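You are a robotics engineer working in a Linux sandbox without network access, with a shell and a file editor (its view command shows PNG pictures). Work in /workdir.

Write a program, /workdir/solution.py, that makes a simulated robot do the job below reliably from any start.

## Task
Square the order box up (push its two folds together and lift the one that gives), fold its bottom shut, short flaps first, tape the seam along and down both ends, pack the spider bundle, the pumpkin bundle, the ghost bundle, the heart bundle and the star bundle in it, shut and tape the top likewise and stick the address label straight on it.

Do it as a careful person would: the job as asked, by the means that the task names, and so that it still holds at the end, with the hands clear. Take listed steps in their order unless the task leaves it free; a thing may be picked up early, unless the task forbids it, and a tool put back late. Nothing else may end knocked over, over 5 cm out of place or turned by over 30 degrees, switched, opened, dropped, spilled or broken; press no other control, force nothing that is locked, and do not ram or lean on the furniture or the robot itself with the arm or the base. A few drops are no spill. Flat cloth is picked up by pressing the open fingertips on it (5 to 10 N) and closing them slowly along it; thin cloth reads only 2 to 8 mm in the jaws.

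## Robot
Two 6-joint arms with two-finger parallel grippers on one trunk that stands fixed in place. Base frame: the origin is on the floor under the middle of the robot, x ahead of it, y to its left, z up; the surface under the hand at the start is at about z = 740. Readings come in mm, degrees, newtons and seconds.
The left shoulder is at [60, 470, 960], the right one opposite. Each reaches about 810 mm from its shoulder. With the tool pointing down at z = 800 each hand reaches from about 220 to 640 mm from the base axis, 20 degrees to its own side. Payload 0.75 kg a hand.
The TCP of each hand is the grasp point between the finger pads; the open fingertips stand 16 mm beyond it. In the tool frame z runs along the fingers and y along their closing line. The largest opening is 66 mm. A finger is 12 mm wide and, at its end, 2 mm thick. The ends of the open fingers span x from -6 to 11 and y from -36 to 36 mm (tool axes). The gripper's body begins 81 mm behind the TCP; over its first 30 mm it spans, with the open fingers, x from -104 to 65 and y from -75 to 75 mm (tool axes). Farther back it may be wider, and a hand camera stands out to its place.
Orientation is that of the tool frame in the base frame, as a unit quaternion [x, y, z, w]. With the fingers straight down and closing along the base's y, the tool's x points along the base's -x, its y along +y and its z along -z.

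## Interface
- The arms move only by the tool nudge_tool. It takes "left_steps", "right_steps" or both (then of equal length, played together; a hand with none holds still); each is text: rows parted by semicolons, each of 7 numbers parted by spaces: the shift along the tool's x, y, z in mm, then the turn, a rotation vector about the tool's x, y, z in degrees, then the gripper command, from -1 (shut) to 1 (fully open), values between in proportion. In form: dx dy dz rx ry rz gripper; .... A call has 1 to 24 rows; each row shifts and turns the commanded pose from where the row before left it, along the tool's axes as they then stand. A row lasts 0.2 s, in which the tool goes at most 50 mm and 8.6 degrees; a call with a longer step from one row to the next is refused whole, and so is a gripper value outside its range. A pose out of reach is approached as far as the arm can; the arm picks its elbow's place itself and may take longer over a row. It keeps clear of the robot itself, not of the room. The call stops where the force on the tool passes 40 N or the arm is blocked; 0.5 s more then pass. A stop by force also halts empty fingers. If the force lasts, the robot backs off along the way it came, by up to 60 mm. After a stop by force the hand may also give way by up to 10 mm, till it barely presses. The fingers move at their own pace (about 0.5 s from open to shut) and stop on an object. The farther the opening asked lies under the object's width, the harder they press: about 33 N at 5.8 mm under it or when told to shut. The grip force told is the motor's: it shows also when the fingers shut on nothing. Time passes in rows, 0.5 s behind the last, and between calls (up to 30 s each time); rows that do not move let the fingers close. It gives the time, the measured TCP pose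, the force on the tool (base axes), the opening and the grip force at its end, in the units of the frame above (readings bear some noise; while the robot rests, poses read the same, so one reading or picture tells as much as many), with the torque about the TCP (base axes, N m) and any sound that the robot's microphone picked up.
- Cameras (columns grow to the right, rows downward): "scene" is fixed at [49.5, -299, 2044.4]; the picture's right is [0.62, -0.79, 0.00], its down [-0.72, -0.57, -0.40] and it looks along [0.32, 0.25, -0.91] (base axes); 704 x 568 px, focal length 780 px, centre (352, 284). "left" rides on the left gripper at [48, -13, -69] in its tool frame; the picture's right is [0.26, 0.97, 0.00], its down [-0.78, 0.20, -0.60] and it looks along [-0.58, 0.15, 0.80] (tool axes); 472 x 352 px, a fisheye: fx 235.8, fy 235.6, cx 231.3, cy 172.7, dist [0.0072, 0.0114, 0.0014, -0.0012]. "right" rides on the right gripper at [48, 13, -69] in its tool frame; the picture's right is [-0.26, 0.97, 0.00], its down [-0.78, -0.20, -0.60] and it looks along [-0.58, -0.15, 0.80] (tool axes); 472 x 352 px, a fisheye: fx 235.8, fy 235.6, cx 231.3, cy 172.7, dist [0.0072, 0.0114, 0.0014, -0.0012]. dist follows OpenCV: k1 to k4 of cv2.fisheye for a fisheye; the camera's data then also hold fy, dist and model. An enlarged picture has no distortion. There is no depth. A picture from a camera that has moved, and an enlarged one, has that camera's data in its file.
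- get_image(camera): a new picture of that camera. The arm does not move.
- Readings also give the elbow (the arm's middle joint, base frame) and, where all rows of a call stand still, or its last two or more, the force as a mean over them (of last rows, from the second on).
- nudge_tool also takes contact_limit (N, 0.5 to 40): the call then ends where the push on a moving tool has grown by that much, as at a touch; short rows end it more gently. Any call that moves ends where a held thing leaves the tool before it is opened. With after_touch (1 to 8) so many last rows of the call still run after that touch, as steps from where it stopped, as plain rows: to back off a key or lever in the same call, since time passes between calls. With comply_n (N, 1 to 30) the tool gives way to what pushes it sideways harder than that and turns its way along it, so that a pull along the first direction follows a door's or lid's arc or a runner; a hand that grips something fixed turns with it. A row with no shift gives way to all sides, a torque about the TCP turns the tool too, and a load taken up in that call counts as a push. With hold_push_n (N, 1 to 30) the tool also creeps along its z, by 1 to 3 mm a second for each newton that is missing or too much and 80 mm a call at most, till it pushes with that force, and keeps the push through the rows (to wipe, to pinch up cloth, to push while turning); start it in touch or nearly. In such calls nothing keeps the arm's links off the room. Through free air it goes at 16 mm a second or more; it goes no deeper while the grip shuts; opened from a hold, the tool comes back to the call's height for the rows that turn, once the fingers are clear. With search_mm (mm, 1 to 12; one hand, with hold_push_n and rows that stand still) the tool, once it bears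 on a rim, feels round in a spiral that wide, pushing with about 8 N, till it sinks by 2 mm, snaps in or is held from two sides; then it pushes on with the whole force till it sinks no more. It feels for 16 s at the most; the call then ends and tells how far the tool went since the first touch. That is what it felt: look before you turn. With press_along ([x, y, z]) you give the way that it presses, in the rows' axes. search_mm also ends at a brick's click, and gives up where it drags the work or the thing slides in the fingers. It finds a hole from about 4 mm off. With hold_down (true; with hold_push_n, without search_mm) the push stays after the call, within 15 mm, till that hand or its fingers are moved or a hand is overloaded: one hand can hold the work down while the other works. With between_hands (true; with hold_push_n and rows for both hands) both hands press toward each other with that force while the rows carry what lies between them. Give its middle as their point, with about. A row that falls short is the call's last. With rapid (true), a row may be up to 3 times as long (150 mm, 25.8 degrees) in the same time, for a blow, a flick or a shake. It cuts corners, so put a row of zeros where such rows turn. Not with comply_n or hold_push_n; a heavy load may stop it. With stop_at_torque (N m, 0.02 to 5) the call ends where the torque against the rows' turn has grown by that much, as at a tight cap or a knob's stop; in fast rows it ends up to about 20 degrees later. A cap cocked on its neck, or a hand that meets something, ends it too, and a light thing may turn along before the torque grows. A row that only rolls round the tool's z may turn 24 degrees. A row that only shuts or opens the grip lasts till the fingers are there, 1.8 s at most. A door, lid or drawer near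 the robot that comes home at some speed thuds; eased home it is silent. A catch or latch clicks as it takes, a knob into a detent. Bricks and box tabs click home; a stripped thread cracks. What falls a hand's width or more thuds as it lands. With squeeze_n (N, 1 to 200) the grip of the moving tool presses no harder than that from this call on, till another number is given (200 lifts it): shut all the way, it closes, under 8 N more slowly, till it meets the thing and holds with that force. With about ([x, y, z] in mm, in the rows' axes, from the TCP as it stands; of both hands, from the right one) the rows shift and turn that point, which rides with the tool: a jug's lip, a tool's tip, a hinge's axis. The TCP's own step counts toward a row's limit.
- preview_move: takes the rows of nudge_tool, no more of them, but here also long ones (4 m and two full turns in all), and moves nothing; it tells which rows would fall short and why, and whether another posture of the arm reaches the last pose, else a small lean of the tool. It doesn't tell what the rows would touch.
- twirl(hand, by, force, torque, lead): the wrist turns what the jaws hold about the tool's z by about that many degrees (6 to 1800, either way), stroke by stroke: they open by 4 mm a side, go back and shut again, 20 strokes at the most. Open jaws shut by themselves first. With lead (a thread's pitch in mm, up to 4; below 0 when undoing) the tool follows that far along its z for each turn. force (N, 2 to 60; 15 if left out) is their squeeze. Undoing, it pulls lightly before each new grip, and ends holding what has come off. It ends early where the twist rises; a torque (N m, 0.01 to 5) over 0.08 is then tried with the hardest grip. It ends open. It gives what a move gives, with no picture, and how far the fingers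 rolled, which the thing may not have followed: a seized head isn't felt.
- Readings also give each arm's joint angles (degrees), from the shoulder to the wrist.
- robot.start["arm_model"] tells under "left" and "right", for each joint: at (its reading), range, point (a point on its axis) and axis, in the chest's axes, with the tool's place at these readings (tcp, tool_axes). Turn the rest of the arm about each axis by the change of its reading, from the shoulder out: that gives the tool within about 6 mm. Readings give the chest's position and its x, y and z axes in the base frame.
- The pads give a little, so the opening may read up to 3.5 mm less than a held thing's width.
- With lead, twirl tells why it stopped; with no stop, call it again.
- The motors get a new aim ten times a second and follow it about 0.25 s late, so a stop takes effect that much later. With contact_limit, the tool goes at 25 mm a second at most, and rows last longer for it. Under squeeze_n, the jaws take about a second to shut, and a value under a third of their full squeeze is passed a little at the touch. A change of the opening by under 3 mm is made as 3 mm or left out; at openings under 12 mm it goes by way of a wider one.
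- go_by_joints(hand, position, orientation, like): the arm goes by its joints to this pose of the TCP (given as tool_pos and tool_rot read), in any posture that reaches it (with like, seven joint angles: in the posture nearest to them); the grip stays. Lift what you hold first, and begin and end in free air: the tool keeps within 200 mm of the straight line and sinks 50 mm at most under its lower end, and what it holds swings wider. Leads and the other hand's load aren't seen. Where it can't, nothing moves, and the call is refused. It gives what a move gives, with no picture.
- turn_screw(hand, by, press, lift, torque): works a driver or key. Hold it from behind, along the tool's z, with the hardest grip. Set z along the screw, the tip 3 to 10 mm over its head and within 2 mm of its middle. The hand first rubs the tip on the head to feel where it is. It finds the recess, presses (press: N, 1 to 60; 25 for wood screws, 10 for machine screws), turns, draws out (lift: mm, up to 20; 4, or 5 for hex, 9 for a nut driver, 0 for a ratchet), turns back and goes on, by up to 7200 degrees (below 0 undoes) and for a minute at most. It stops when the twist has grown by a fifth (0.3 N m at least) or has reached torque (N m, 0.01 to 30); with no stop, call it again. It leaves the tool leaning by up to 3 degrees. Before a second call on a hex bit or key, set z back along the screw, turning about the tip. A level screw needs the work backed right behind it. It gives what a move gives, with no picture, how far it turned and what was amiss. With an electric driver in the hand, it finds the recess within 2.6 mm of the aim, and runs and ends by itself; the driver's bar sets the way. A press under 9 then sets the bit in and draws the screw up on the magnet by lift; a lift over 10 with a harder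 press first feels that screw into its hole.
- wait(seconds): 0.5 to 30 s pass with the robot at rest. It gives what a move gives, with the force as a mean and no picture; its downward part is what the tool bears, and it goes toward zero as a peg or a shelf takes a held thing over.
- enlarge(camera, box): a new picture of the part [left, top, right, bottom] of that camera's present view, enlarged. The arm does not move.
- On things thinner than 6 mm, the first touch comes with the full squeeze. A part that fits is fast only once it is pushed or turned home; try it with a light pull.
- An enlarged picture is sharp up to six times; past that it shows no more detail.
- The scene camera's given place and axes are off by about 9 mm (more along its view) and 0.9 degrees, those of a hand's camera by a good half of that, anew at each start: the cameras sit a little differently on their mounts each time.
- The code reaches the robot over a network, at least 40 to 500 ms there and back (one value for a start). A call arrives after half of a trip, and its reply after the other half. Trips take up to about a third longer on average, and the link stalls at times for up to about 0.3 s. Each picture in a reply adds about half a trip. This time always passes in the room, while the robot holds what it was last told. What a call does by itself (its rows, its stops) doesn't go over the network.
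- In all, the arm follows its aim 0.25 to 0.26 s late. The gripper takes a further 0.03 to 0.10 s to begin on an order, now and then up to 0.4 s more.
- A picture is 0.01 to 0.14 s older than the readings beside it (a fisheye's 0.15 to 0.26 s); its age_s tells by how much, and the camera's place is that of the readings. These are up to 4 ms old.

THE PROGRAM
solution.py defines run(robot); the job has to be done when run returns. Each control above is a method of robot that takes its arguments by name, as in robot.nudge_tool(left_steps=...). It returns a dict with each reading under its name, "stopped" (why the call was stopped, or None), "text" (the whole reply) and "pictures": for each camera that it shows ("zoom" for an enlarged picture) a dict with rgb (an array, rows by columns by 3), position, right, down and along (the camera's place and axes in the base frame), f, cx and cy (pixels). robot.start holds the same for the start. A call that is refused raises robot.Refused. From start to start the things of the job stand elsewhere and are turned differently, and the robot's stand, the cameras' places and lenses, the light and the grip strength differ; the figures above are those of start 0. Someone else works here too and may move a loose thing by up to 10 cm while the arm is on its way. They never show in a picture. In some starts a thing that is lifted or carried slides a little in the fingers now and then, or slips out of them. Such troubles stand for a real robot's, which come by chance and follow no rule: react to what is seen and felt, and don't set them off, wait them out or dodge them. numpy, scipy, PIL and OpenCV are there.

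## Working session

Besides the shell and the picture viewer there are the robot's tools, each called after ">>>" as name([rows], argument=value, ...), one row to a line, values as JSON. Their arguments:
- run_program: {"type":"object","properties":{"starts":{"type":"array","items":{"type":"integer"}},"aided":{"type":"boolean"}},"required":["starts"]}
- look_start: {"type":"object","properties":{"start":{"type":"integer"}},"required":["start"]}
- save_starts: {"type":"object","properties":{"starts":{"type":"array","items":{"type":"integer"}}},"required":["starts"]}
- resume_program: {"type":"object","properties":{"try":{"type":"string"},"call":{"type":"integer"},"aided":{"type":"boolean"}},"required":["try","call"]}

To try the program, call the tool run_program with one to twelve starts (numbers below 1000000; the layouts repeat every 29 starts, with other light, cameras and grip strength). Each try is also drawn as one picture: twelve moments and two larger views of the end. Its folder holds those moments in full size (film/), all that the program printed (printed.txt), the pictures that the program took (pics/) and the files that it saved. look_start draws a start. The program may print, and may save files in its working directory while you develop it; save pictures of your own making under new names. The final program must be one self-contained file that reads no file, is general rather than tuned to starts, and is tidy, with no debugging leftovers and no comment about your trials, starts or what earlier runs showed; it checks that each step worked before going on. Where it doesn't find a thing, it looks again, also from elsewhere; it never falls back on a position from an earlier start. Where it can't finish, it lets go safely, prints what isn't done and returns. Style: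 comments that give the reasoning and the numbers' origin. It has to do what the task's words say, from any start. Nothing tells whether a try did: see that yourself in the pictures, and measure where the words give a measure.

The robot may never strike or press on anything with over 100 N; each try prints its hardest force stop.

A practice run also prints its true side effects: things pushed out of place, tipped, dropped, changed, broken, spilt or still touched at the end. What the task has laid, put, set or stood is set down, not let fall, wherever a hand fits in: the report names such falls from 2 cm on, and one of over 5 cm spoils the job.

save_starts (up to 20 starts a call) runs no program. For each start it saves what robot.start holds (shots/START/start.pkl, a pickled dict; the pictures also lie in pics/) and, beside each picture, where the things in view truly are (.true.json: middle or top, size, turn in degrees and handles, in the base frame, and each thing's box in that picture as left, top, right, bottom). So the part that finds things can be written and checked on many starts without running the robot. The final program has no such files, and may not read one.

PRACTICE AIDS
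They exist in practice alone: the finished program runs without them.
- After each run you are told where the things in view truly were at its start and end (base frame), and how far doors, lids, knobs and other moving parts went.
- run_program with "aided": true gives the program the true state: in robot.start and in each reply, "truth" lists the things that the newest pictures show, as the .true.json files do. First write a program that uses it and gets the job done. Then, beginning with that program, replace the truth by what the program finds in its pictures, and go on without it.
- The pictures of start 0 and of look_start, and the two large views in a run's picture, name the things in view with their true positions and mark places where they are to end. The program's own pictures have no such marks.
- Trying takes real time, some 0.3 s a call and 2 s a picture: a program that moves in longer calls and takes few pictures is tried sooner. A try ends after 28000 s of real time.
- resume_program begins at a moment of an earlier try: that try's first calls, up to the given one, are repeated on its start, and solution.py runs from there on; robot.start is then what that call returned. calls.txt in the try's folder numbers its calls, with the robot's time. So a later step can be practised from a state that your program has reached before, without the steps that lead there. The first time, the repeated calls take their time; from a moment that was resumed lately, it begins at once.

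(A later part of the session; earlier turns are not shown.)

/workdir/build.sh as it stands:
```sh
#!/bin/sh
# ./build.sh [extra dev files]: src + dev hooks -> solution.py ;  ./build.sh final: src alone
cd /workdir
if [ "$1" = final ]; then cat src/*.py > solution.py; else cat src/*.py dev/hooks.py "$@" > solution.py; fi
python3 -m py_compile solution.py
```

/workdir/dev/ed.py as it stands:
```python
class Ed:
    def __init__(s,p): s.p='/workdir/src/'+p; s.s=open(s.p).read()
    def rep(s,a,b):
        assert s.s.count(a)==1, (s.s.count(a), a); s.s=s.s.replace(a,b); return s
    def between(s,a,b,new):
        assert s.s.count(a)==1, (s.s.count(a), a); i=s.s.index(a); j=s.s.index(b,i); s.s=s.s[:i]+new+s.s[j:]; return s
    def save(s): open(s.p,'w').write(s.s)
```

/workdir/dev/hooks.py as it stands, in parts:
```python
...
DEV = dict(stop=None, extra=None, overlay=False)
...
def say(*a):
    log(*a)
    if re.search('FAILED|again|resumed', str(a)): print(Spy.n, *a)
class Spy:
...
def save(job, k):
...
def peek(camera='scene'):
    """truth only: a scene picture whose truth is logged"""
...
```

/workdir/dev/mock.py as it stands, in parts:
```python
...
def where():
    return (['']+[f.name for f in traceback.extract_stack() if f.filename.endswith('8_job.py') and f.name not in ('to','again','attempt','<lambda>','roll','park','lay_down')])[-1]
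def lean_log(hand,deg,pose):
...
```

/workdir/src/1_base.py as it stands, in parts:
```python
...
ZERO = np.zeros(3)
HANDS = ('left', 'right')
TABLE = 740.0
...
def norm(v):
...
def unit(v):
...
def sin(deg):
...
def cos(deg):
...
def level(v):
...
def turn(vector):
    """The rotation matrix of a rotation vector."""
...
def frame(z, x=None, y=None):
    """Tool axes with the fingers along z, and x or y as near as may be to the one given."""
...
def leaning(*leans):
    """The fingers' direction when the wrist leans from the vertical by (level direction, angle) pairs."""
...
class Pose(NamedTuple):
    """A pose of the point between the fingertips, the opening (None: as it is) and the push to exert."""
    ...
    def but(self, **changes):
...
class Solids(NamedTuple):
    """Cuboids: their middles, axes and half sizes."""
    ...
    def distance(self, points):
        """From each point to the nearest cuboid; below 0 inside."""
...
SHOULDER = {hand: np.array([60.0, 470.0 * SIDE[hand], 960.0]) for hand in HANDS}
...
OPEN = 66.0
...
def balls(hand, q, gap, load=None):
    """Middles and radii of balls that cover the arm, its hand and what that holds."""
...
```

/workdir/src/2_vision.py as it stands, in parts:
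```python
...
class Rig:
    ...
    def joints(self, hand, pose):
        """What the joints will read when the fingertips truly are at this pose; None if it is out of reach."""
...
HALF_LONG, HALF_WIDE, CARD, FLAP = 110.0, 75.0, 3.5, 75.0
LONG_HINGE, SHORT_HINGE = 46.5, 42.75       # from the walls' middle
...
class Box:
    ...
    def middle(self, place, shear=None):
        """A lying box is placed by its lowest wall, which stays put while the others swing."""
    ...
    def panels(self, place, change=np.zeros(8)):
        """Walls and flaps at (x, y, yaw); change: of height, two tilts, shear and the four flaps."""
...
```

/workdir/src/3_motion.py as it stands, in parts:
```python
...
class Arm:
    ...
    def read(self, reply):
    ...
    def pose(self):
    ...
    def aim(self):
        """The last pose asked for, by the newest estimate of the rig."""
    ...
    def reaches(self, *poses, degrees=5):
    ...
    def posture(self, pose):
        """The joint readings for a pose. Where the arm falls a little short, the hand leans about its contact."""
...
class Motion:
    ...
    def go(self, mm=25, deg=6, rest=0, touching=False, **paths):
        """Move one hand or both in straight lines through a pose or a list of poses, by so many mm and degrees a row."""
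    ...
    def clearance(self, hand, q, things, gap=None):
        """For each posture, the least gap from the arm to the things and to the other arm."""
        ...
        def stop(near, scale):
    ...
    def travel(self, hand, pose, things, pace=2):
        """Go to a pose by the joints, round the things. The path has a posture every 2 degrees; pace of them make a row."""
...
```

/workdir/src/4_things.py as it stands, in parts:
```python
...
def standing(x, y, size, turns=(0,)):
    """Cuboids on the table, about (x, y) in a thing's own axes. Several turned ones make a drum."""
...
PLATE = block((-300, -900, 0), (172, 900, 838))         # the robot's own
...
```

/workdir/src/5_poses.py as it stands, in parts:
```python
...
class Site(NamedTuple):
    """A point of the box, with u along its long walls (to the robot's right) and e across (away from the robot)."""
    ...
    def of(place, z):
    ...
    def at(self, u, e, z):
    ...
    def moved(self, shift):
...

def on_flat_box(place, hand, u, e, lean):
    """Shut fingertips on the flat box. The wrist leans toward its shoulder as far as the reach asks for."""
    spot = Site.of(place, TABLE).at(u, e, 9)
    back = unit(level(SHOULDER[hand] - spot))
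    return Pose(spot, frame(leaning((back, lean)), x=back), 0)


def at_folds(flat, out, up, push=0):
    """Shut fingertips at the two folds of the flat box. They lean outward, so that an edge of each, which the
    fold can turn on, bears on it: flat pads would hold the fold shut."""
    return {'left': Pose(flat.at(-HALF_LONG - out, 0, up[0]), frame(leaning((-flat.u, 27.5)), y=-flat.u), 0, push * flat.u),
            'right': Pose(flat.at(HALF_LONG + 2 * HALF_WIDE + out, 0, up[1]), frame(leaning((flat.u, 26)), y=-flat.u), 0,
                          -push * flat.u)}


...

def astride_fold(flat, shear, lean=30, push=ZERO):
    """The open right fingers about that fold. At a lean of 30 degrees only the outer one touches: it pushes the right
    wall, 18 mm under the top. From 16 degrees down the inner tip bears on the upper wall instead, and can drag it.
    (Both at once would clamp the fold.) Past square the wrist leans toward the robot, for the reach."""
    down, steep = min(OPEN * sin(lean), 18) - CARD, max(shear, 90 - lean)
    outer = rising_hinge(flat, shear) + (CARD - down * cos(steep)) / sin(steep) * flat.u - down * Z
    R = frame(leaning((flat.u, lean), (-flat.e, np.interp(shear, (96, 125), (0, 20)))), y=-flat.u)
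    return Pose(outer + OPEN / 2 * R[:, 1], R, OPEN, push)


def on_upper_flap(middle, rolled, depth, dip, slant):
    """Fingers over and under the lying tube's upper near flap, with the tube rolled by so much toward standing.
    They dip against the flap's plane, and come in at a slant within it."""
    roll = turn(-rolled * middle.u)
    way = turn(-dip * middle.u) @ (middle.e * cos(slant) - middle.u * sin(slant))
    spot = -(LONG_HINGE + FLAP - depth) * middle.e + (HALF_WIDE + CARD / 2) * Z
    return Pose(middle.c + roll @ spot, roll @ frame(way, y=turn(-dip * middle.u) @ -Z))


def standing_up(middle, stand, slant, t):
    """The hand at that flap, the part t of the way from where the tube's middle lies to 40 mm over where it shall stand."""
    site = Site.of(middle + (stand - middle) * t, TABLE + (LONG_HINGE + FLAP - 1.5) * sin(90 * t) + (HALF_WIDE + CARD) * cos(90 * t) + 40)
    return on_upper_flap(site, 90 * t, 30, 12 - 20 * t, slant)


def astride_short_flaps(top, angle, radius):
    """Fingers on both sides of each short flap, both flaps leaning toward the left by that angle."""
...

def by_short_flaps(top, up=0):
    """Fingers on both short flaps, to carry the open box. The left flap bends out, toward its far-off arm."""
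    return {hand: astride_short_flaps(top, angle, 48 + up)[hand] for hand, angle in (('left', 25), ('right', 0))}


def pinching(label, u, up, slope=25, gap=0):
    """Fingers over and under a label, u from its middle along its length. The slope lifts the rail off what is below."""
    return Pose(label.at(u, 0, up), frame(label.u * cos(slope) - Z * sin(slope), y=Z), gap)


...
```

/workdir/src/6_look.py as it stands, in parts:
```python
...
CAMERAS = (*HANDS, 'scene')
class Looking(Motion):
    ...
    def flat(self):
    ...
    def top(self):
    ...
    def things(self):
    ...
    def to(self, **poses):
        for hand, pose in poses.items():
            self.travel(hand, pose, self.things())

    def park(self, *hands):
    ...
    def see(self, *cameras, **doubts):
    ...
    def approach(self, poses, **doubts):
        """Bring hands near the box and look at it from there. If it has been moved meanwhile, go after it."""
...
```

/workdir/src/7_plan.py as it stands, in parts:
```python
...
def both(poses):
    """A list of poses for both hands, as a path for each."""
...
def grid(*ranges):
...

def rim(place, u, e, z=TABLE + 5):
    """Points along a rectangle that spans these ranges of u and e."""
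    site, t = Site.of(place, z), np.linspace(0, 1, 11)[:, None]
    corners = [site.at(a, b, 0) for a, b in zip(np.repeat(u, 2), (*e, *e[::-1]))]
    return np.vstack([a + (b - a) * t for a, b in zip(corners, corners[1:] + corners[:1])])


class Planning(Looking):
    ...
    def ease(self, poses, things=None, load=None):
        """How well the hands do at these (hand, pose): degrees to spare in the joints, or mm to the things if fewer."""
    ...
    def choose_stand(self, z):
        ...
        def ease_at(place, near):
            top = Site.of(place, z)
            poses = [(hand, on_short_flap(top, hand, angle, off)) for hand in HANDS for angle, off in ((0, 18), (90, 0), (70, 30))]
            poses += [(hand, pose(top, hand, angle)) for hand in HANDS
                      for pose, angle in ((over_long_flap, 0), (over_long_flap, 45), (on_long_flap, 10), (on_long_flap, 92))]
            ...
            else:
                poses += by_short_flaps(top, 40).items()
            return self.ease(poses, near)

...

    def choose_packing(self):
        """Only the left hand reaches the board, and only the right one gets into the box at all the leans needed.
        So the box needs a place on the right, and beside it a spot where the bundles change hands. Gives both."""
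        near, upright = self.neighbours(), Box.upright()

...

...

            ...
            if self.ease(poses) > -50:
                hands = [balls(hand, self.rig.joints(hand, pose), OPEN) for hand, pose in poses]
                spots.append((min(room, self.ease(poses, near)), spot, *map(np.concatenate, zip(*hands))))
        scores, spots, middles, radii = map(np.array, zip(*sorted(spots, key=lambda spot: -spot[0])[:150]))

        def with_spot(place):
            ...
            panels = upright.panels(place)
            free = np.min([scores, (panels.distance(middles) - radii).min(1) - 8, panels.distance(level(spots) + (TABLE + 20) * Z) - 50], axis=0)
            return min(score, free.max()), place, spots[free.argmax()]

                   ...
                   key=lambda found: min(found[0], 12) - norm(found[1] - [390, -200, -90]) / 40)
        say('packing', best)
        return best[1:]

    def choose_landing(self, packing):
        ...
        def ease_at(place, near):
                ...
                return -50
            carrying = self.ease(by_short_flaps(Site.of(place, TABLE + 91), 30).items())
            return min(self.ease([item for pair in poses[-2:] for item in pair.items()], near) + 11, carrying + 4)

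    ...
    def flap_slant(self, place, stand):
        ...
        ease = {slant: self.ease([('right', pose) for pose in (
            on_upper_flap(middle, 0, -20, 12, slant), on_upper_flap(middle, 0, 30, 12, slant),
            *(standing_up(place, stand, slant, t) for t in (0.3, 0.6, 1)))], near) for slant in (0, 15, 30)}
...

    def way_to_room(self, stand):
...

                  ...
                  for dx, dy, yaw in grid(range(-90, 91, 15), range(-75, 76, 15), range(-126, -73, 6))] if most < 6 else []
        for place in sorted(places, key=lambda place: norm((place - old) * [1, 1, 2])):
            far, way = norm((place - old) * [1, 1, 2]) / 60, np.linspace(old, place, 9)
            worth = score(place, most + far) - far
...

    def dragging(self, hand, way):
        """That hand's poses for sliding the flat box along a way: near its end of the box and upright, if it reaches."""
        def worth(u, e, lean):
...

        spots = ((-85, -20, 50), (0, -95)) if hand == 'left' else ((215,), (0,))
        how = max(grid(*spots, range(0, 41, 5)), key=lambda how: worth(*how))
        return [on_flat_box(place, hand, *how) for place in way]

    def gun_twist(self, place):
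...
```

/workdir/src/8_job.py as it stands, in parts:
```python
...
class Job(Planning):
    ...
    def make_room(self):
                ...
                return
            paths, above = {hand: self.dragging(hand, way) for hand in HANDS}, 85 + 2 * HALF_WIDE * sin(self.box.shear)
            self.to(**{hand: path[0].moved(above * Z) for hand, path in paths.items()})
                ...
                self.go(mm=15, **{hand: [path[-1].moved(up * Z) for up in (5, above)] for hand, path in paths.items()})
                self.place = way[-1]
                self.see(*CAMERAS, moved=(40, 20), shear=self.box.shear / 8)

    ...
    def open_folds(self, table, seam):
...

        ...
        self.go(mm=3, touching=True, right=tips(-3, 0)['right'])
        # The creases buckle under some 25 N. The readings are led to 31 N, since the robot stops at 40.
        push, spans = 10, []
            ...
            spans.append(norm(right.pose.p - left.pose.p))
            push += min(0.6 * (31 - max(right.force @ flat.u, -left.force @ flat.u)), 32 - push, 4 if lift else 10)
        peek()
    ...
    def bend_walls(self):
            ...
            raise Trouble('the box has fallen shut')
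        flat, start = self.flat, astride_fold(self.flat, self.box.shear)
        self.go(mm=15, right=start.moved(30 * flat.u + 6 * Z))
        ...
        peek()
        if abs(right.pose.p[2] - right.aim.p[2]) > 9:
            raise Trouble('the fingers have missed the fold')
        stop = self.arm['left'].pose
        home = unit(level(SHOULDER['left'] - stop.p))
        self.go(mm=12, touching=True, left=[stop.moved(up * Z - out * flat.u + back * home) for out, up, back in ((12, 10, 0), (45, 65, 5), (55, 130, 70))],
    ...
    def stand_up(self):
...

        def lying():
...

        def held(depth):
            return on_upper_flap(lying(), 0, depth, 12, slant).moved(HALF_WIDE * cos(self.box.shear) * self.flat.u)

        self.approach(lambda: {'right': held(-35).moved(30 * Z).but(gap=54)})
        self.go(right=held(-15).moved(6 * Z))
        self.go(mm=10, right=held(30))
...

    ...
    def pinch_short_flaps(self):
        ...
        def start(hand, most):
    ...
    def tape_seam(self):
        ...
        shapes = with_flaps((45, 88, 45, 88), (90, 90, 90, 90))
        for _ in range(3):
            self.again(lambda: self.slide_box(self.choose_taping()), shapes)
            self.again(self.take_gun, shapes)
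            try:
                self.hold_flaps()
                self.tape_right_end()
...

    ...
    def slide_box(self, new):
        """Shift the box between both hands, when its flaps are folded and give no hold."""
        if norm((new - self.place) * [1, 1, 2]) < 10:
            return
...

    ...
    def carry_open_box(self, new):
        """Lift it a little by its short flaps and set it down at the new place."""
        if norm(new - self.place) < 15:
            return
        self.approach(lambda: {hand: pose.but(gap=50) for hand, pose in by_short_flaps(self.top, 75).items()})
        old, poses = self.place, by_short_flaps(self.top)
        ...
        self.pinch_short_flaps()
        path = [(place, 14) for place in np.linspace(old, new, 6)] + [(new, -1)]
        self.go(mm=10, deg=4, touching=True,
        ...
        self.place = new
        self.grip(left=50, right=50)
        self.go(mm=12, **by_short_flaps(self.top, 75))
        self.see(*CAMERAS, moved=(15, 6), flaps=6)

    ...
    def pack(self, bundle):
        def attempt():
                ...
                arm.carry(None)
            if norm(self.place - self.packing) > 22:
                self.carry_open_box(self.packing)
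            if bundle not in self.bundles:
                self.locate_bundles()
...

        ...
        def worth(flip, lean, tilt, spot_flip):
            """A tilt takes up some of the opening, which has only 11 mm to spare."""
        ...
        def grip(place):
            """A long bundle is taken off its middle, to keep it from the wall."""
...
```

View /workdir/v/a.png

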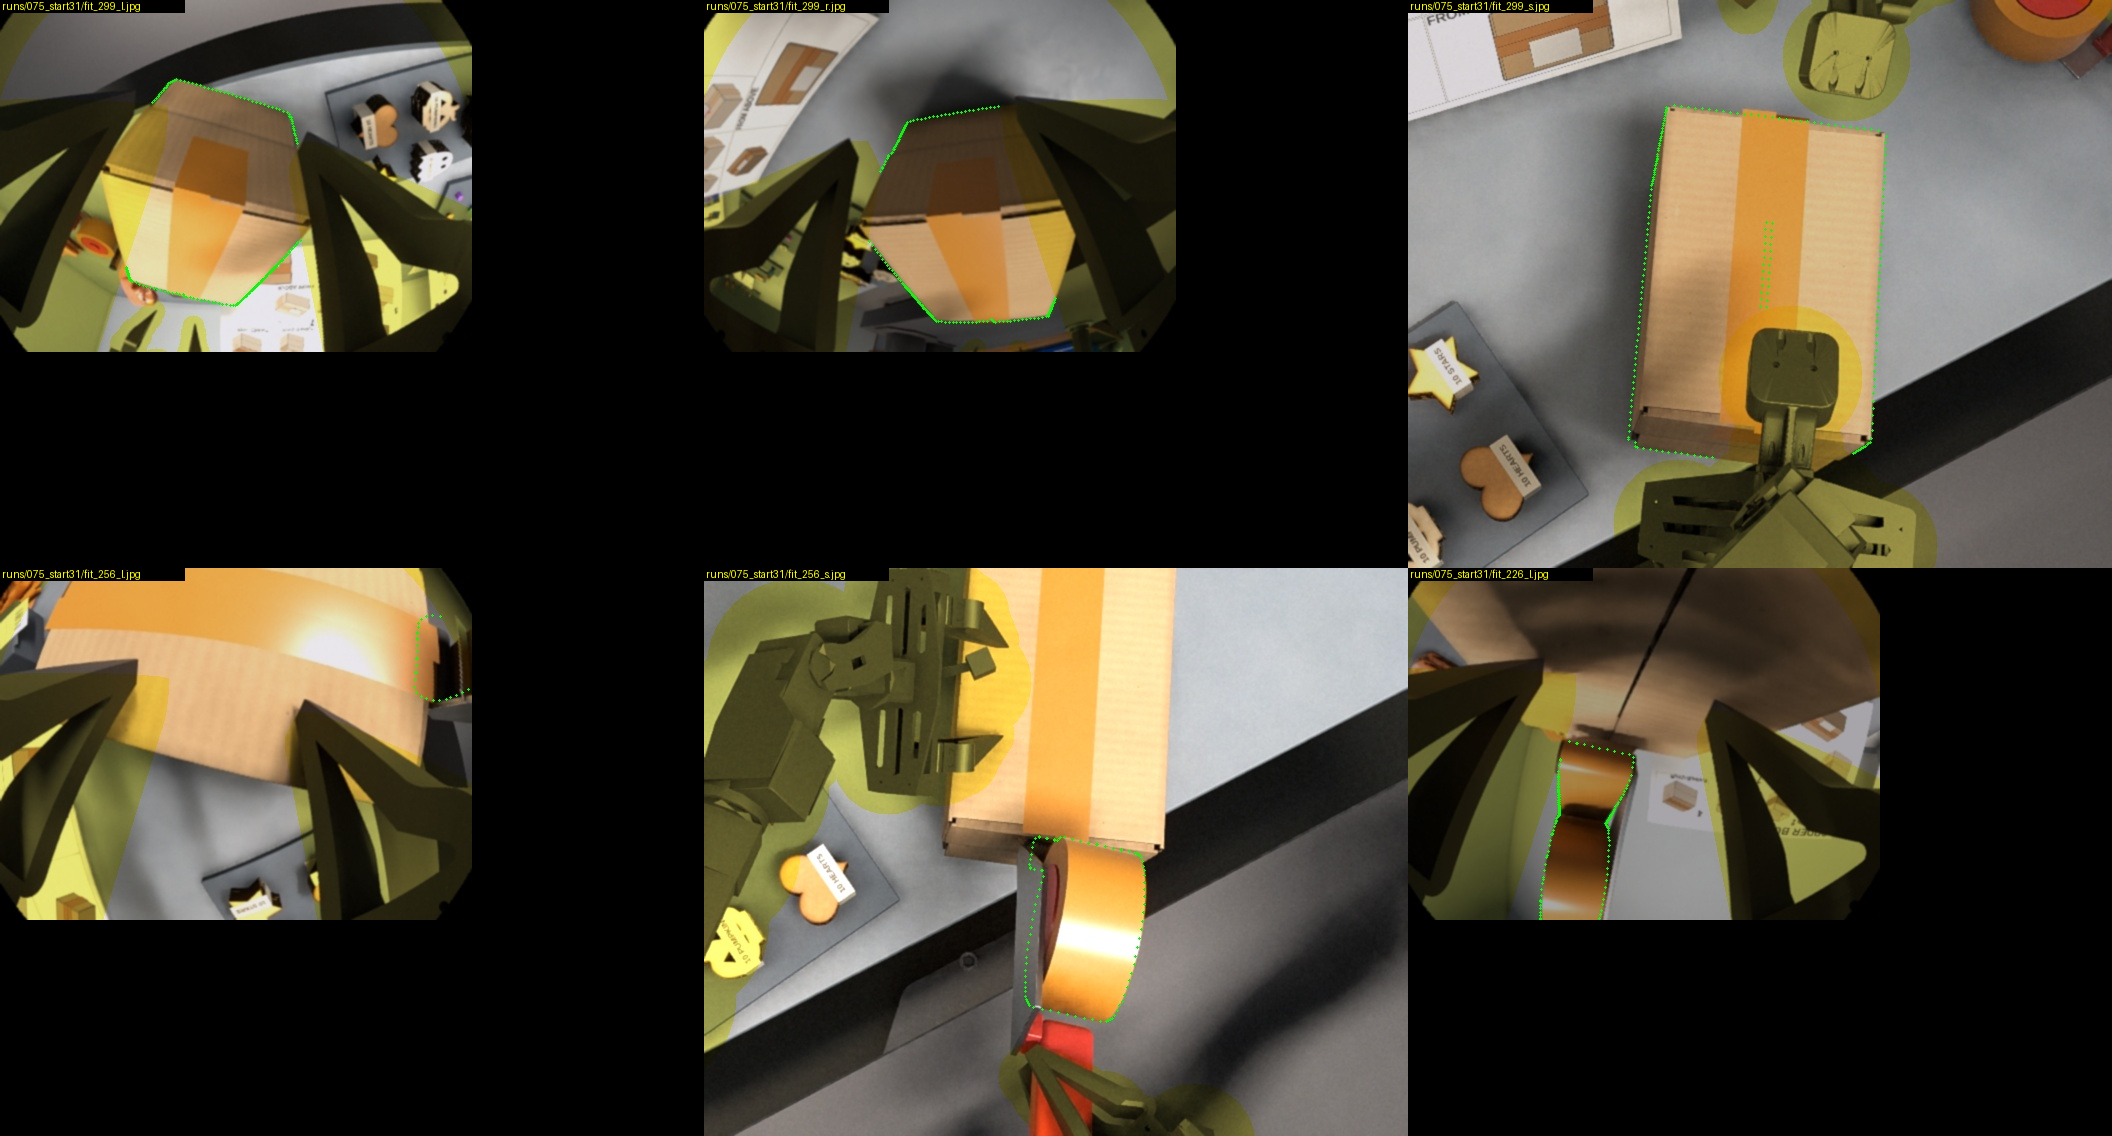

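```bash
cd /workdir; cp -r src src_075; cat > /tmp/e.py <<'E'
exec(open('/workdir/dev/ed.py').read())
p=Ed('5_poses.py')
p.between('def on_flat_box(', 'def at_folds(', '''def on_flat_box(place, hand, u, e, lean, shear=0):
    """Shut fingertips on a spot of the flat box, which swings up if that stands open by some shear.
    The wrist leans toward its shoulder as far as the reach asks for."""
    radius = min(u + HALF_LONG, 2 * HALF_WIDE)
    spot = Site.of(place, TABLE).at(u - radius * (1 - cos(shear)), e, 9 + radius * sin(shear))
    back = unit(level(SHOULDER[hand] - spot))
    return Pose(spot, frame(leaning((back, lean)), x=back), 0)


''')
p.between('def astride_fold(', '    outer = rising_hinge', '''def astride_fold(flat, shear, lean=21, push=ZERO):
    """The open right fingers about that fold. At a lean of 21 degrees only the outer pad touches, and it stands
    steeply enough not to lift the box. From 13 degrees down the inner tip bears on the upper wall, and can drag it.
    (Both at once would clamp a fold that is still sharp.) Past square the wrist leans toward the robot, for the reach."""
    down, steep = min(OPEN * sin(lean), 15) - CARD, max(shear, 90 - lean)
''')
p.between('def on_upper_flap(', 'def standing_up(', '''def on_upper_flap(middle, rolled, depth, dip, slant):
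    """Fingers over and under the lying tube's upper near flap, with the tube rolled by so much toward standing.
    They dip, which keeps the hand off the robot's plate and bends the flap up, and they come in at a slant."""
    roll = turn(-rolled * middle.u)
    way = turn(-dip * middle.u) @ (middle.e * cos(slant) - middle.u * sin(slant))
    spot = -(LONG_HINGE + FLAP - depth) * middle.e + (HALF_WIDE + CARD / 2 + 42 * sin(dip)) * Z
    return Pose(middle.c + roll @ spot, roll @ frame(way, y=turn(-dip * middle.u) @ -Z))


''')
p.rep('30, 12 - 20 * t, slant)', '30, DIP - (DIP + 8) * t, slant)')
p.rep('def on_upper_flap(', 'DIP = 15\n\n\ndef on_upper_flap(')
p.between('def by_short_flaps(', 'def pinching(', '''def by_short_flaps(top, up=0, bent=True):
    """Fingers on both short flaps, to carry the open box. The left hand leans out toward its far-off arm, and bends
    its flap that way once it has it."""
    upright = astride_short_flaps(top, 0, 48 + up)
    left = astride_short_flaps(top, 25, 48)['left'].moved(up * Z)
    return {**upright, 'left': left if bent else left.but(p=upright['left'].p - 6 * top.u)}


''')
p.save()

q=Ed('7_plan.py')
q.rep("on_upper_flap(middle, 0, -20, 12, slant), on_upper_flap(middle, 0, 30, 12, slant),", "on_upper_flap(middle, 0, -20, DIP, slant), on_upper_flap(middle, 0, 30, DIP, slant),")
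q.rep("poses += by_short_flaps(top, 40).items()", "poses += by_short_flaps(top, 40, False).items()")
q.rep("carrying = self.ease(by_short_flaps(Site.of(place, TABLE + 91), 30).items())", "carrying = self.ease(by_short_flaps(Site.of(place, TABLE + 91), 30, False).items())")
q.rep('''        """That hand's poses for sliding the flat box along a way: near its end of the box and upright, if it reaches."""''',
      '''        """Where that hand best presses to slide the flat box along a way, as (u, e, lean): near its end of the box
        and upright, if it reaches."""''')
q.rep('''        how = max(grid(*spots, range(0, 41, 5)), key=lambda how: worth(*how))
        return [on_flat_box(place, hand, *how) for place in way]
''','''        return max(grid(*spots, range(0, 41, 5)), key=lambda how: worth(*how))
''')
q.rep('''    def choose_packing(self):
        """Only the left hand reaches the board, and only the right one gets into the box at all the leans needed.
        So the box needs a place on the right, and beside it a spot where the bundles change hands. Gives both."""''',
'''    def choose_packing(self, stay=False):
        """Only the left hand reaches the board, and only the right one gets into the box at all the leans needed.
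        So the box needs a place on the right, and beside it a spot where the bundles change hands. Gives both."""''')
q.rep('''                hands = [balls(hand, self.rig.joints(hand, pose), OPEN) for hand, pose in poses]
''','''                poses += [(hand, pose.moved(-75 * pose.R[:, 2])) for hand, pose in poses]
                hands = [balls(hand, self.arm[hand].posture(pose), OPEN) for hand, pose in poses]
''')
q.rep("(panels.distance(middles) - radii).min(1) - 8,", "(panels.distance(middles) - radii).min(1) - 14,")
q.rep('''        say('packing', best)
''','''        if stay and with_spot(self.place)[0] > min(best[0] - 3, 5):
            best = with_spot(self.place)
        say('packing', best)
''')
q.save()

j=Ed('8_job.py')
j.between("            paths, above = {hand: self.dragging", "                self.place = way[-1]", '''            spots, shear = {hand: self.dragging(hand, way) for hand in HANDS}, self.box.shear

            def tips(place, shear, up, push=0):
                return {hand: on_flat_box(place, hand, *spot, shear).moved(up * Z).but(push=-push * Z) for hand, spot in spots.items()}

            self.to(**tips(way[0], shear, 85))
            self.see(*CAMERAS, moved=(6, 2), shear=shear / 8)
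            if norm(self.place - way[0]) < 15:
                # Walls that have sprung up are pressed down along their arc, and let up the same way.
                arc = np.linspace(shear, 0, 4)
                self.go(mm=15, touching=True, **both([tips(way[0], angle, 15) for angle in arc]))
                self.go(mm=8, touching=True, **both([tips(place, 0, 0, 6) for place in way]))
                self.go(mm=15, **both([*(tips(way[-1], angle, 5) for angle in arc[::-1]), tips(way[-1], shear, 85)]))
''')
j.rep("self.see(*CAMERAS, moved=(40, 20), shear=self.box.shear / 8)", "self.see(*CAMERAS, moved=(40, 20), shear=shear / 4)")
j.rep("min(0.6 * (31 - max(right.force @ flat.u, -left.force @ flat.u)), 32 - push, 4 if lift else 10)", "min(0.6 * (32 - max(norm(right.force), norm(left.force))), 32 - push, 2 if lift else 10)")
j.rep("The readings are led to 31 N", "The readings are led to 32 N")
j.between("        flat, start = self.flat, astride_fold", "        if abs(right.pose.p[2] - right.aim.p[2]) > 9:", '''        flat, start, stop = self.flat, astride_fold(self.flat, self.box.shear), self.arm['left'].pose
        self.go(mm=15, right=start.moved(30 * flat.u + 4 * Z))
        self.go(mm=5, touching=True, right=start.moved(2 * Z))
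        arc = [astride_fold(flat, shear) for shear in np.linspace(self.box.shear, 75, 8)]
        self.go(mm=7, touching=True, right=[pose.but(push=3.5 * unit(stop.p - pose.p)) for pose in arc])
        peek()
        # The stop has to make way for the left wall. From then on a push downward keeps the box from sliding.
        pinning = -15 * Z - 4 * flat.u
        self.go(mm=7, deg=4, touching=True, right=[astride_fold(flat, 76, 13, -3 * flat.u - 3 * Z), astride_fold(flat, 79, 7, pinning)])
        peek()
''')
j.rep("        stop = self.arm['left'].pose\n        home", "        home")
j.rep("on_upper_flap(lying(), 0, depth, 12, slant)", "on_upper_flap(lying(), 0, depth, DIP, slant)")
j.rep("self.go(right=held(-15).moved(6 * Z))", "self.go(right=held(-15))")
j.between("        if norm(new - self.place) < 15:\n            return\n        self.approach(lambda: {hand: pose.but(gap=50) for hand, pose in by_short", "        path = [(place, 14)", '''        if norm(new - self.place) < 12:
            return
        self.approach(lambda: {hand: pose.but(gap=56) for hand, pose in by_short_flaps(self.top, 75, False).items()})
        old, poses = self.place, by_short_flaps(self.top)
        self.go(mm=12, **by_short_flaps(self.top, 42, False))
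        self.go(mm=10, touching=True, **by_short_flaps(self.top, 0, False))
        self.go(mm=4, touching=True, **{hand: pose.but(gap=0) for hand, pose in poses.items()})
        self.pinch_short_flaps()
''')
j.rep('''        self.grip(left=50, right=50)
        self.go(mm=12, **by_short_flaps(self.top, 75))
''','''        self.grip(left=56, right=56)
        self.go(mm=12, touching=True, **both([by_short_flaps(self.top, up, False) for up in (5, 75)]))
''')
j.rep('''            if norm(self.place - self.packing) > 22:
                self.carry_open_box(self.packing)
''','''            for _ in range(3):
                if norm((self.place - self.packing) * [1, 1, 2]) > 8:
                    self.packing, self.spot = self.choose_packing(stay=True)
                    self.carry_open_box(self.packing)
''')
j.save()
E
python3 /tmp/e.py; sed -i "s/re.search('FAILED|again|resumed', str(a))/re.search('FAILED|resumed', str(a))/" dev/hooks.py
cat >> dev/hooks.py <<'E'
_again = Job.again
def again(self, step, shapes=({},), times=3): return _again(self, step, shapes, min(times, DEV.get('times', 9)))
Job.again = again
E
cat dev/mock.py | head -60; time python3 dev/mock.py 0 2 7 19 2>&1 | tail -30
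```

```text
"""kinematic dry run of the whole job on a layout: reach, leans, clearances"""
exec(open('/workdir/dev/lay.py').read())
import traceback
V=len(sys.argv)>1 and sys.argv[1]=='v'
def say(*a):
    if V: print(*a)
log=say
def peek(*a): pass
shot_=shot
true_thing=true_roller=true_in_box=true_box=shot_bundle=shot_all=lambda *a: ''
notes={}
def where():
    return (['']+[f.name for f in traceback.extract_stack() if f.filename.endswith('8_job.py') and f.name not in ('to','again','attempt','<lambda>','roll','park','lay_down')])[-1]
def lean_log(hand,deg,pose):
    if deg>2: k=(STEP,where(),hand[0],'lean'); notes[k]=max(notes.get(k,0),deg)
def play(self,paths,touching):
    near=self.neighbours(); w=where()
    for rows in zip(*paths.values()):
        for hand,row in zip(paths,rows): a=self.arm[hand]; a.row=row; a.q=row.joints.copy(); a.width=max(row.aim.gap,{'take_gun':22,'hold_flaps':22}.get(w,45 if w in('take_bundle','stow') else 22 if a.load is not None else 3))
        self.rows+=1
        for hand in paths:
            a=self.arm[hand]; m,r=a.balls(); o,ro=self.arm['left' if hand=='right' else 'right'].balls()
            d=(norm(m[:,None]-o)-ro-r[:,None]).min()
            if d<0: k=(STEP,w,'arms'); notes[k]=min(notes.get(k,0),round(d))
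            if w in ('take_gun','put_gun_back','take_bundle','take_label'): n=Solids.of([PLATE,FAR_SIDE])
            else: n=near
            if a.load is not None and hand=='right' and len(a.load)>1: n=Solids.of([PLATE,FAR_SIDE]).plus(at_place(BOARD.plus(BUNDLE_ZONE),self.board)).plus(at_place(FEEDER.plus(LABEL),self.label)) if w not in ('take_gun','put_gun_back') else n
            d=(n.distance(m[:-5])-r[:-5]).min()
            if d<-3: k=(STEP,w,hand[0],'near'); notes[k]=min(notes.get(k,0),round(d))
Motion.play=play
Motion.call=lambda self,name,**k: {}
Motion.view=lambda self,c,*a,**k: c
Motion.feel_down=lambda self,**p: self.go(**{h:q.moved(-2*Z) for h,q in p.items()})
Job.look=lambda self,*a,**k: True
Job.see_gun=lambda *a: True
refine=lambda views,solids,like,place: place
refine_label=lambda view,near,z: None if view=='scene' and z==LABEL_HEIGHT else near
refine_bundle=lambda view,bundle,near,z: near
exec(open('/workdir/dev/mock_more.py').read())
for st in map(int,sys.argv[1+V:]):
    shot=shot_; job=layout(st%29); shot=lambda *a: None; notes.clear(); job.rows=0; t=time.time()
    G=json.load(open('/workdir/dev/guns.json'))
    if str(st%29) in G: job.gun=np.array(G[str(st%29)],float)
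    job.true_bundles=job.bundles; job.bundles={}
    job.rig.x[:36]=np.random.default_rng(st).normal(size=36)*(2*Rig.ARM_SPREAD)*0.8
    STEP=0; job.park(*HANDS); out=''
    for STEP,(name,step) in list(enumerate(job.steps()))[1:]:
        try: step()
        except Trouble as e: out='FAILED %d %s %s %s'%(STEP,name,e,[f.name for f in traceback.extract_tb(e.__traceback__) if f.filename.endswith('8_job.py')][-2:]); break
    print(st,out,'rows',job.rows,'%.0fs'%(time.time()-t),' '.join('%s=%d'%('/'.join(map(str,k)),v) for k,v in notes.items()),flush=True)
0 FAILED 5 turn the box over the right hand cannot get to [315. -54. 827.] ['turn_over'] rows 1208 2s 4/tape_along/arms=-3 5/turn_over/r/lean=14
2 FAILED 5 turn the box over the right hand cannot get to [315. -54. 827.] ['turn_over'] rows 1222 3s 4/tape_along/arms=-8 5/turn_over/r/lean=11
7 FAILED 5 turn the box over the right hand cannot get to [315. -54. 827.] ['turn_over'] rows 1250 3s 4/tape_along/arms=-4 5/turn_over/r/lean=15
19 FAILED 5 turn the box over the right hand cannot get to [315. -74. 827.] ['turn_over'] rows 1225 3s 4/tape_along/arms=-4 5/turn_over/r/lean=13
real	0m13.110s
user	0m13.103s
sys	0m0.104s
```

```bash
cd /workdir; cat > /tmp/e.py <<'E'
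exec(open('/workdir/dev/ed.py').read())
q=Ed('7_plan.py')
q.rep('''                poses += [(hand, pose.moved(-75 * pose.R[:, 2])) for hand, pose in poses]
                hands = [balls(hand, self.arm[hand].posture(pose), OPEN) for hand, pose in poses]
''','''                hands = [balls(hand, self.rig.joints(hand, pose), OPEN) for hand, pose in poses]
                hands += [(middles - 75 * pose.R[:, 2], radii) for (middles, radii), (_, pose) in zip(hands, poses)]
''')
q.save()
E
python3 /tmp/e.py; (python3 dev/mock.py $(seq 0 14) > /tmp/m1 2>&1 & python3 dev/mock.py $(seq 15 28) > /tmp/m2 2>&1; wait); cat /tmp/m1 /tmp/m2 | sed 's/[0-9]*\/tape_along\/arms=-[0-9]*//g; s/13\/lay_label\/arms=-[0-9]*//' | cut -c1-250
```

```text
Still running in the background as job /tmp/bash_jobs.1000/a361c1926664 (pid 14240).
```

```bash
cd /workdir; cat /tmp/bash_jobs.1000/a361c1926664/rc 2>/dev/null; ps aux | grep mock | head; cat /tmp/m1 /tmp/m2 | sed 's/[0-9]*\/tape_along\/arms=-[0-9]*//g; s/13\/lay_label\/arms=-[0-9]*//' | cut -c1-250
```

```text
0
agent    14384  0.0  0.0   4320  2668 ?        S    22:58   0:00 grep mock
0  rows 3485 20s  11/carry_open_box/arms=-22  
1  rows 3450 22s  9/take_bundle/l/near=-53 9/hand_over/l/near=-40 10/take_bundle/l/near=-61 10/hand_over/l/near=-48 11/carry_open_box/arms=-23  
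2  rows 3466 28s  11/carry_open_box/arms=-27  
3  rows 3475 28s  11/carry_open_box/arms=-15  
4  rows 3432 26s  11/carry_open_box/arms=-26  
5  rows 3473 23s 3/lock_square/arms=-1 11/carry_open_box/arms=-16 
6  rows 3468 25s  11/carry_open_box/arms=-23  
7  rows 3517 18s  6/take_bundle/l/near=-9 11/carry_open_box/arms=-25  
8  rows 3628 29s 4/hold_flaps/l/lean=4 4/tape_along/l/lean=3  6/carry_open_box/l/lean=6 11/carry_open_box/l/lean=6 11/carry_open_box/arms=-20 12/tape_along/l/lean=3  
9  rows 3713 29s 1/make_room/l/near=-7  6/carry_open_box/l/lean=8 11/carry_open_box/l/lean=8 11/carry_open_box/arms=-19  
10  rows 3461 25s  11/carry_open_box/arms=-26  
11  rows 3493 21s  11/carry_open_box/arms=-23 12/tape_right_end/r/near=-6  12/tape_left_end/r/near=-5 
12  rows 3544 27s  6/carry_open_box/l/lean=7 11/carry_open_box/l/lean=7 11/carry_open_box/arms=-18  
13  rows 3459 120s  6/take_bundle/l/near=-29 6/hand_over/l/near=-20 11/carry_open_box/arms=-19  
14  rows 3446 21s  6/take_bundle/l/near=-20 6/hand_over/l/near=-13 11/carry_open_box/arms=-21  
15  rows 3415 16s 3/lock_square/arms=-3  11/carry_open_box/arms=-21  
16  rows 3456 24s 3/lock_square/arms=0  9/take_bundle/l/near=-40 9/hand_over/l/near=-34 10/take_bundle/l/near=-24 10/hand_over/l/near=-17 11/carry_open_box/arms=-20  
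17  rows 3438 27s  11/carry_open_box/arms=-20  
18  rows 3461 25s  11/carry_open_box/arms=-27  
19  rows 3501 23s  11/carry_open_box/arms=-19  13/take_label/r/near=-4 
20  rows 3549 143s 3/lock_square/arms=-7  11/carry_open_box/arms=-23 12/hold_flaps/l/lean=3 12/tape_along/l/lean=5  
21  rows 3401 27s  11/carry_open_box/arms=-20  
22  rows 3438 26s  11/carry_open_box/arms=-28  13/take_label/r/near=-14 
23  rows 3414 25s 1/set_stop/l/lean=3 1/open_folds/l/lean=3  11/carry_open_box/arms=-19  
24  rows 3496 163s 11/carry_open_box/arms=-12 13/take_label/r/lean=3 
25  rows 3451 23s 11/carry_open_box/arms=-17  
26  rows 3551 25s 6/carry_open_box/l/lean=5 7/take_bundle/r/lean=3 8/take_bundle/r/lean=3 9/take_bundle/r/lean=3 10/take_bundle/r/lean=3 11/carry_open_box/l/lean=5 11/carry_open_box/arms=-12 
27  rows 3495 21s 11/carry_open_box/arms=-18 
28  rows 3439 22s 11/carry_open_box/arms=-9 
```

```bash
cd /workdir; sed -i 's/            if d<0: k=(STEP,w,.arms.); notes\[k\]=min(notes.get(k,0),round(d))/&\n            if d<-10 and V and w=="carry_open_box": D=norm(m[:,None]-o)-ro-r[:,None]; i,j=np.unravel_index(D.argmin(),D.shape); print("ARMS",hand,round(d),i,j,m[i],o[j],a.pose.p,self.arm["left" if hand=="right" else "right"].pose.p)/' dev/mock.py; timeout 200 python3 dev/mock.py v 13 2>&1 | grep -E 'ARMS|rows|packing|place' | cut -c1-200 | awk 'NR<14 || /rows/'
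```

```text
place choose_stand [ 400. -120.  -49.] room 17 ease 16
place choose_taping [ 395. -110.  -35.] room 15 ease 22
packing (7.396718620592978, array([ 420., -170., -100.]), array([360.,  80., 120.]))
place choose_landing [ 420. -170.  -90.] room 27 ease 26
packing (7.396718620592978, array([ 420., -170., -100.]), array([360.,  80., 120.]))
packing (7.396718620592978, array([ 420., -170., -100.]), array([360.,  80., 120.]))
packing (7.396718620592978, array([ 420., -170., -100.]), array([360.,  80., 120.]))
packing (7.396718620592978, array([ 420., -170., -100.]), array([360.,  80., 120.]))
packing (7.396718620592978, array([ 420., -170., -100.]), array([360.,  80., 120.]))
packing (7.396718620592978, array([ 420., -170., -100.]), array([360.,  80., 120.]))
packing (7.396718620592978, array([ 420., -170., -100.]), array([360.,  80., 120.]))
packing (7.396718620592978, array([ 420., -170., -100.]), array([360.,  80., 120.]))
packing (7.396718620592978, array([ 420., -170., -100.]), array([360.,  80., 120.]))
13  rows 3459 119s 4/tape_along/arms=-7 6/take_bundle/l/near=-29 6/hand_over/l/near=-20 11/carry_open_box/arms=-19 12/tape_along/arms=-6 13/lay_label/arms=-16
```

```bash
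cd /workdir; cat > /tmp/e.py <<'E'
exec(open('/workdir/dev/ed.py').read())
j=Ed('8_job.py')
j.rep("        if norm(new - self.place) < 12:\n", "        if apart(new, self.place) < 8:\n")
j.rep("if norm((self.place - self.packing) * [1, 1, 2]) > 8:", "if apart(self.place, self.packing) > 8:")
j.rep("if norm((new - self.place) * [1, 1, 2]) < 10:", "if apart(new, self.place) < 10:")
j.save()
q=Ed('7_plan.py')
q.rep("def rim(", '''def apart(a, b):
    """How far the box's ends move from one place to another: a degree makes 2 mm."""
    return norm((a - b) * [1, 1, 2])


def rim(''')
q.rep("key=lambda place: norm((place - old) * [1, 1, 2])):", "key=lambda place: apart(place, old)):")
q.rep("far, way = norm((place - old) * [1, 1, 2]) / 60,", "far, way = apart(place, old) / 60,")
q.save()
E
python3 /tmp/e.py; timeout 200 python3 dev/mock.py v 13 2>&1 | grep -E 'ARMS|rows' | cut -c1-200 | awk 'NR<6 || NR%4==0 || /rows/'
```

```text
ARMS left -16 8 8 [ 423.3  -66.  1025.8] [ 429.2  -83.  1022.1] [440.4 -54.  954. ] [ 396.3 -102.9  969.3]
ARMS left -16 8 8 [ 423.3  -66.  1025.8] [ 429.2  -83.  1022.1] [440.4 -54.  954. ] [ 396.3 -102.9  969.3]
13  rows 3531 22s 4/tape_along/arms=-7 6/carry_open_box/l/lean=4 6/take_bundle/l/near=-29 6/hand_over/l/near=-19 11/carry_open_box/l/lean=4 11/carry_open_box/arms=-16 12/tape_along/arms=-6 13/lay_labe
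```

```bash
cd /workdir; cat > /tmp/e.py <<'E'
exec(open('/workdir/dev/ed.py').read())
l=Ed('6_look.py')
l.rep('''        for hand, pose in poses.items():
            self.travel(hand, pose, self.things())
''','''        """Travel there, one hand after the other. If one still stands at the other's goal, it goes first."""
        def in_the_way(hand):
            return self.clearance(hand, self.arm[hand].posture(poses[hand]), Solids.of([PLATE])) < 10

        for hand in sorted(poses, key=in_the_way):
            self.travel(hand, poses[hand], self.things())
''')
l.save()
E
python3 /tmp/e.py; (timeout 280 python3 dev/mock.py 13 9 20 2>&1 &  timeout 280 python3 dev/mock.py 24 22 2 2>&1; wait) | cut -c1-250; cat > dev/s.py <<'E'
DEV['stop']=2; DEV['times']=3
E
./build.sh dev/s.py
```

```text
13  rows 3518 21s 4/tape_along/arms=-7 6/carry_open_box/l/lean=4 6/take_bundle/l/near=-29 6/hand_over/l/near=-20 11/carry_open_box/l/lean=4 12/tape_along/arms=-6 13/lay_label/arms=-16
24  rows 3554 27s 6/carry_open_box/l/lean=4 11/carry_open_box/l/lean=4 13/take_label/r/lean=3 13/lay_label/arms=-29
9  rows 3708 30s 1/make_room/l/near=-7 4/tape_along/arms=-3 6/carry_open_box/l/lean=8 11/carry_open_box/l/lean=8 12/tape_along/arms=-4 13/lay_label/arms=-31
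22  rows 3437 25s 4/tape_along/arms=-18 12/tape_along/arms=-18 13/take_label/r/near=-10 13/lay_label/arms=-21
2  rows 3460 25s 4/tape_along/arms=-8 12/tape_along/arms=-8 13/lay_label/arms=-24
20  rows 3583 27s 4/tape_along/arms=-4 6/carry_open_box/l/lean=5 11/carry_open_box/l/lean=5 12/hold_flaps/l/lean=3 12/tape_along/l/lean=5 12/tape_along/arms=-5 13/lay_label/arms=-37
```

```bash
cd /workdir; echo "DEV['times']=3" > dev/s.py; ./build.sh dev/s.py
```

```text
(no output)
```

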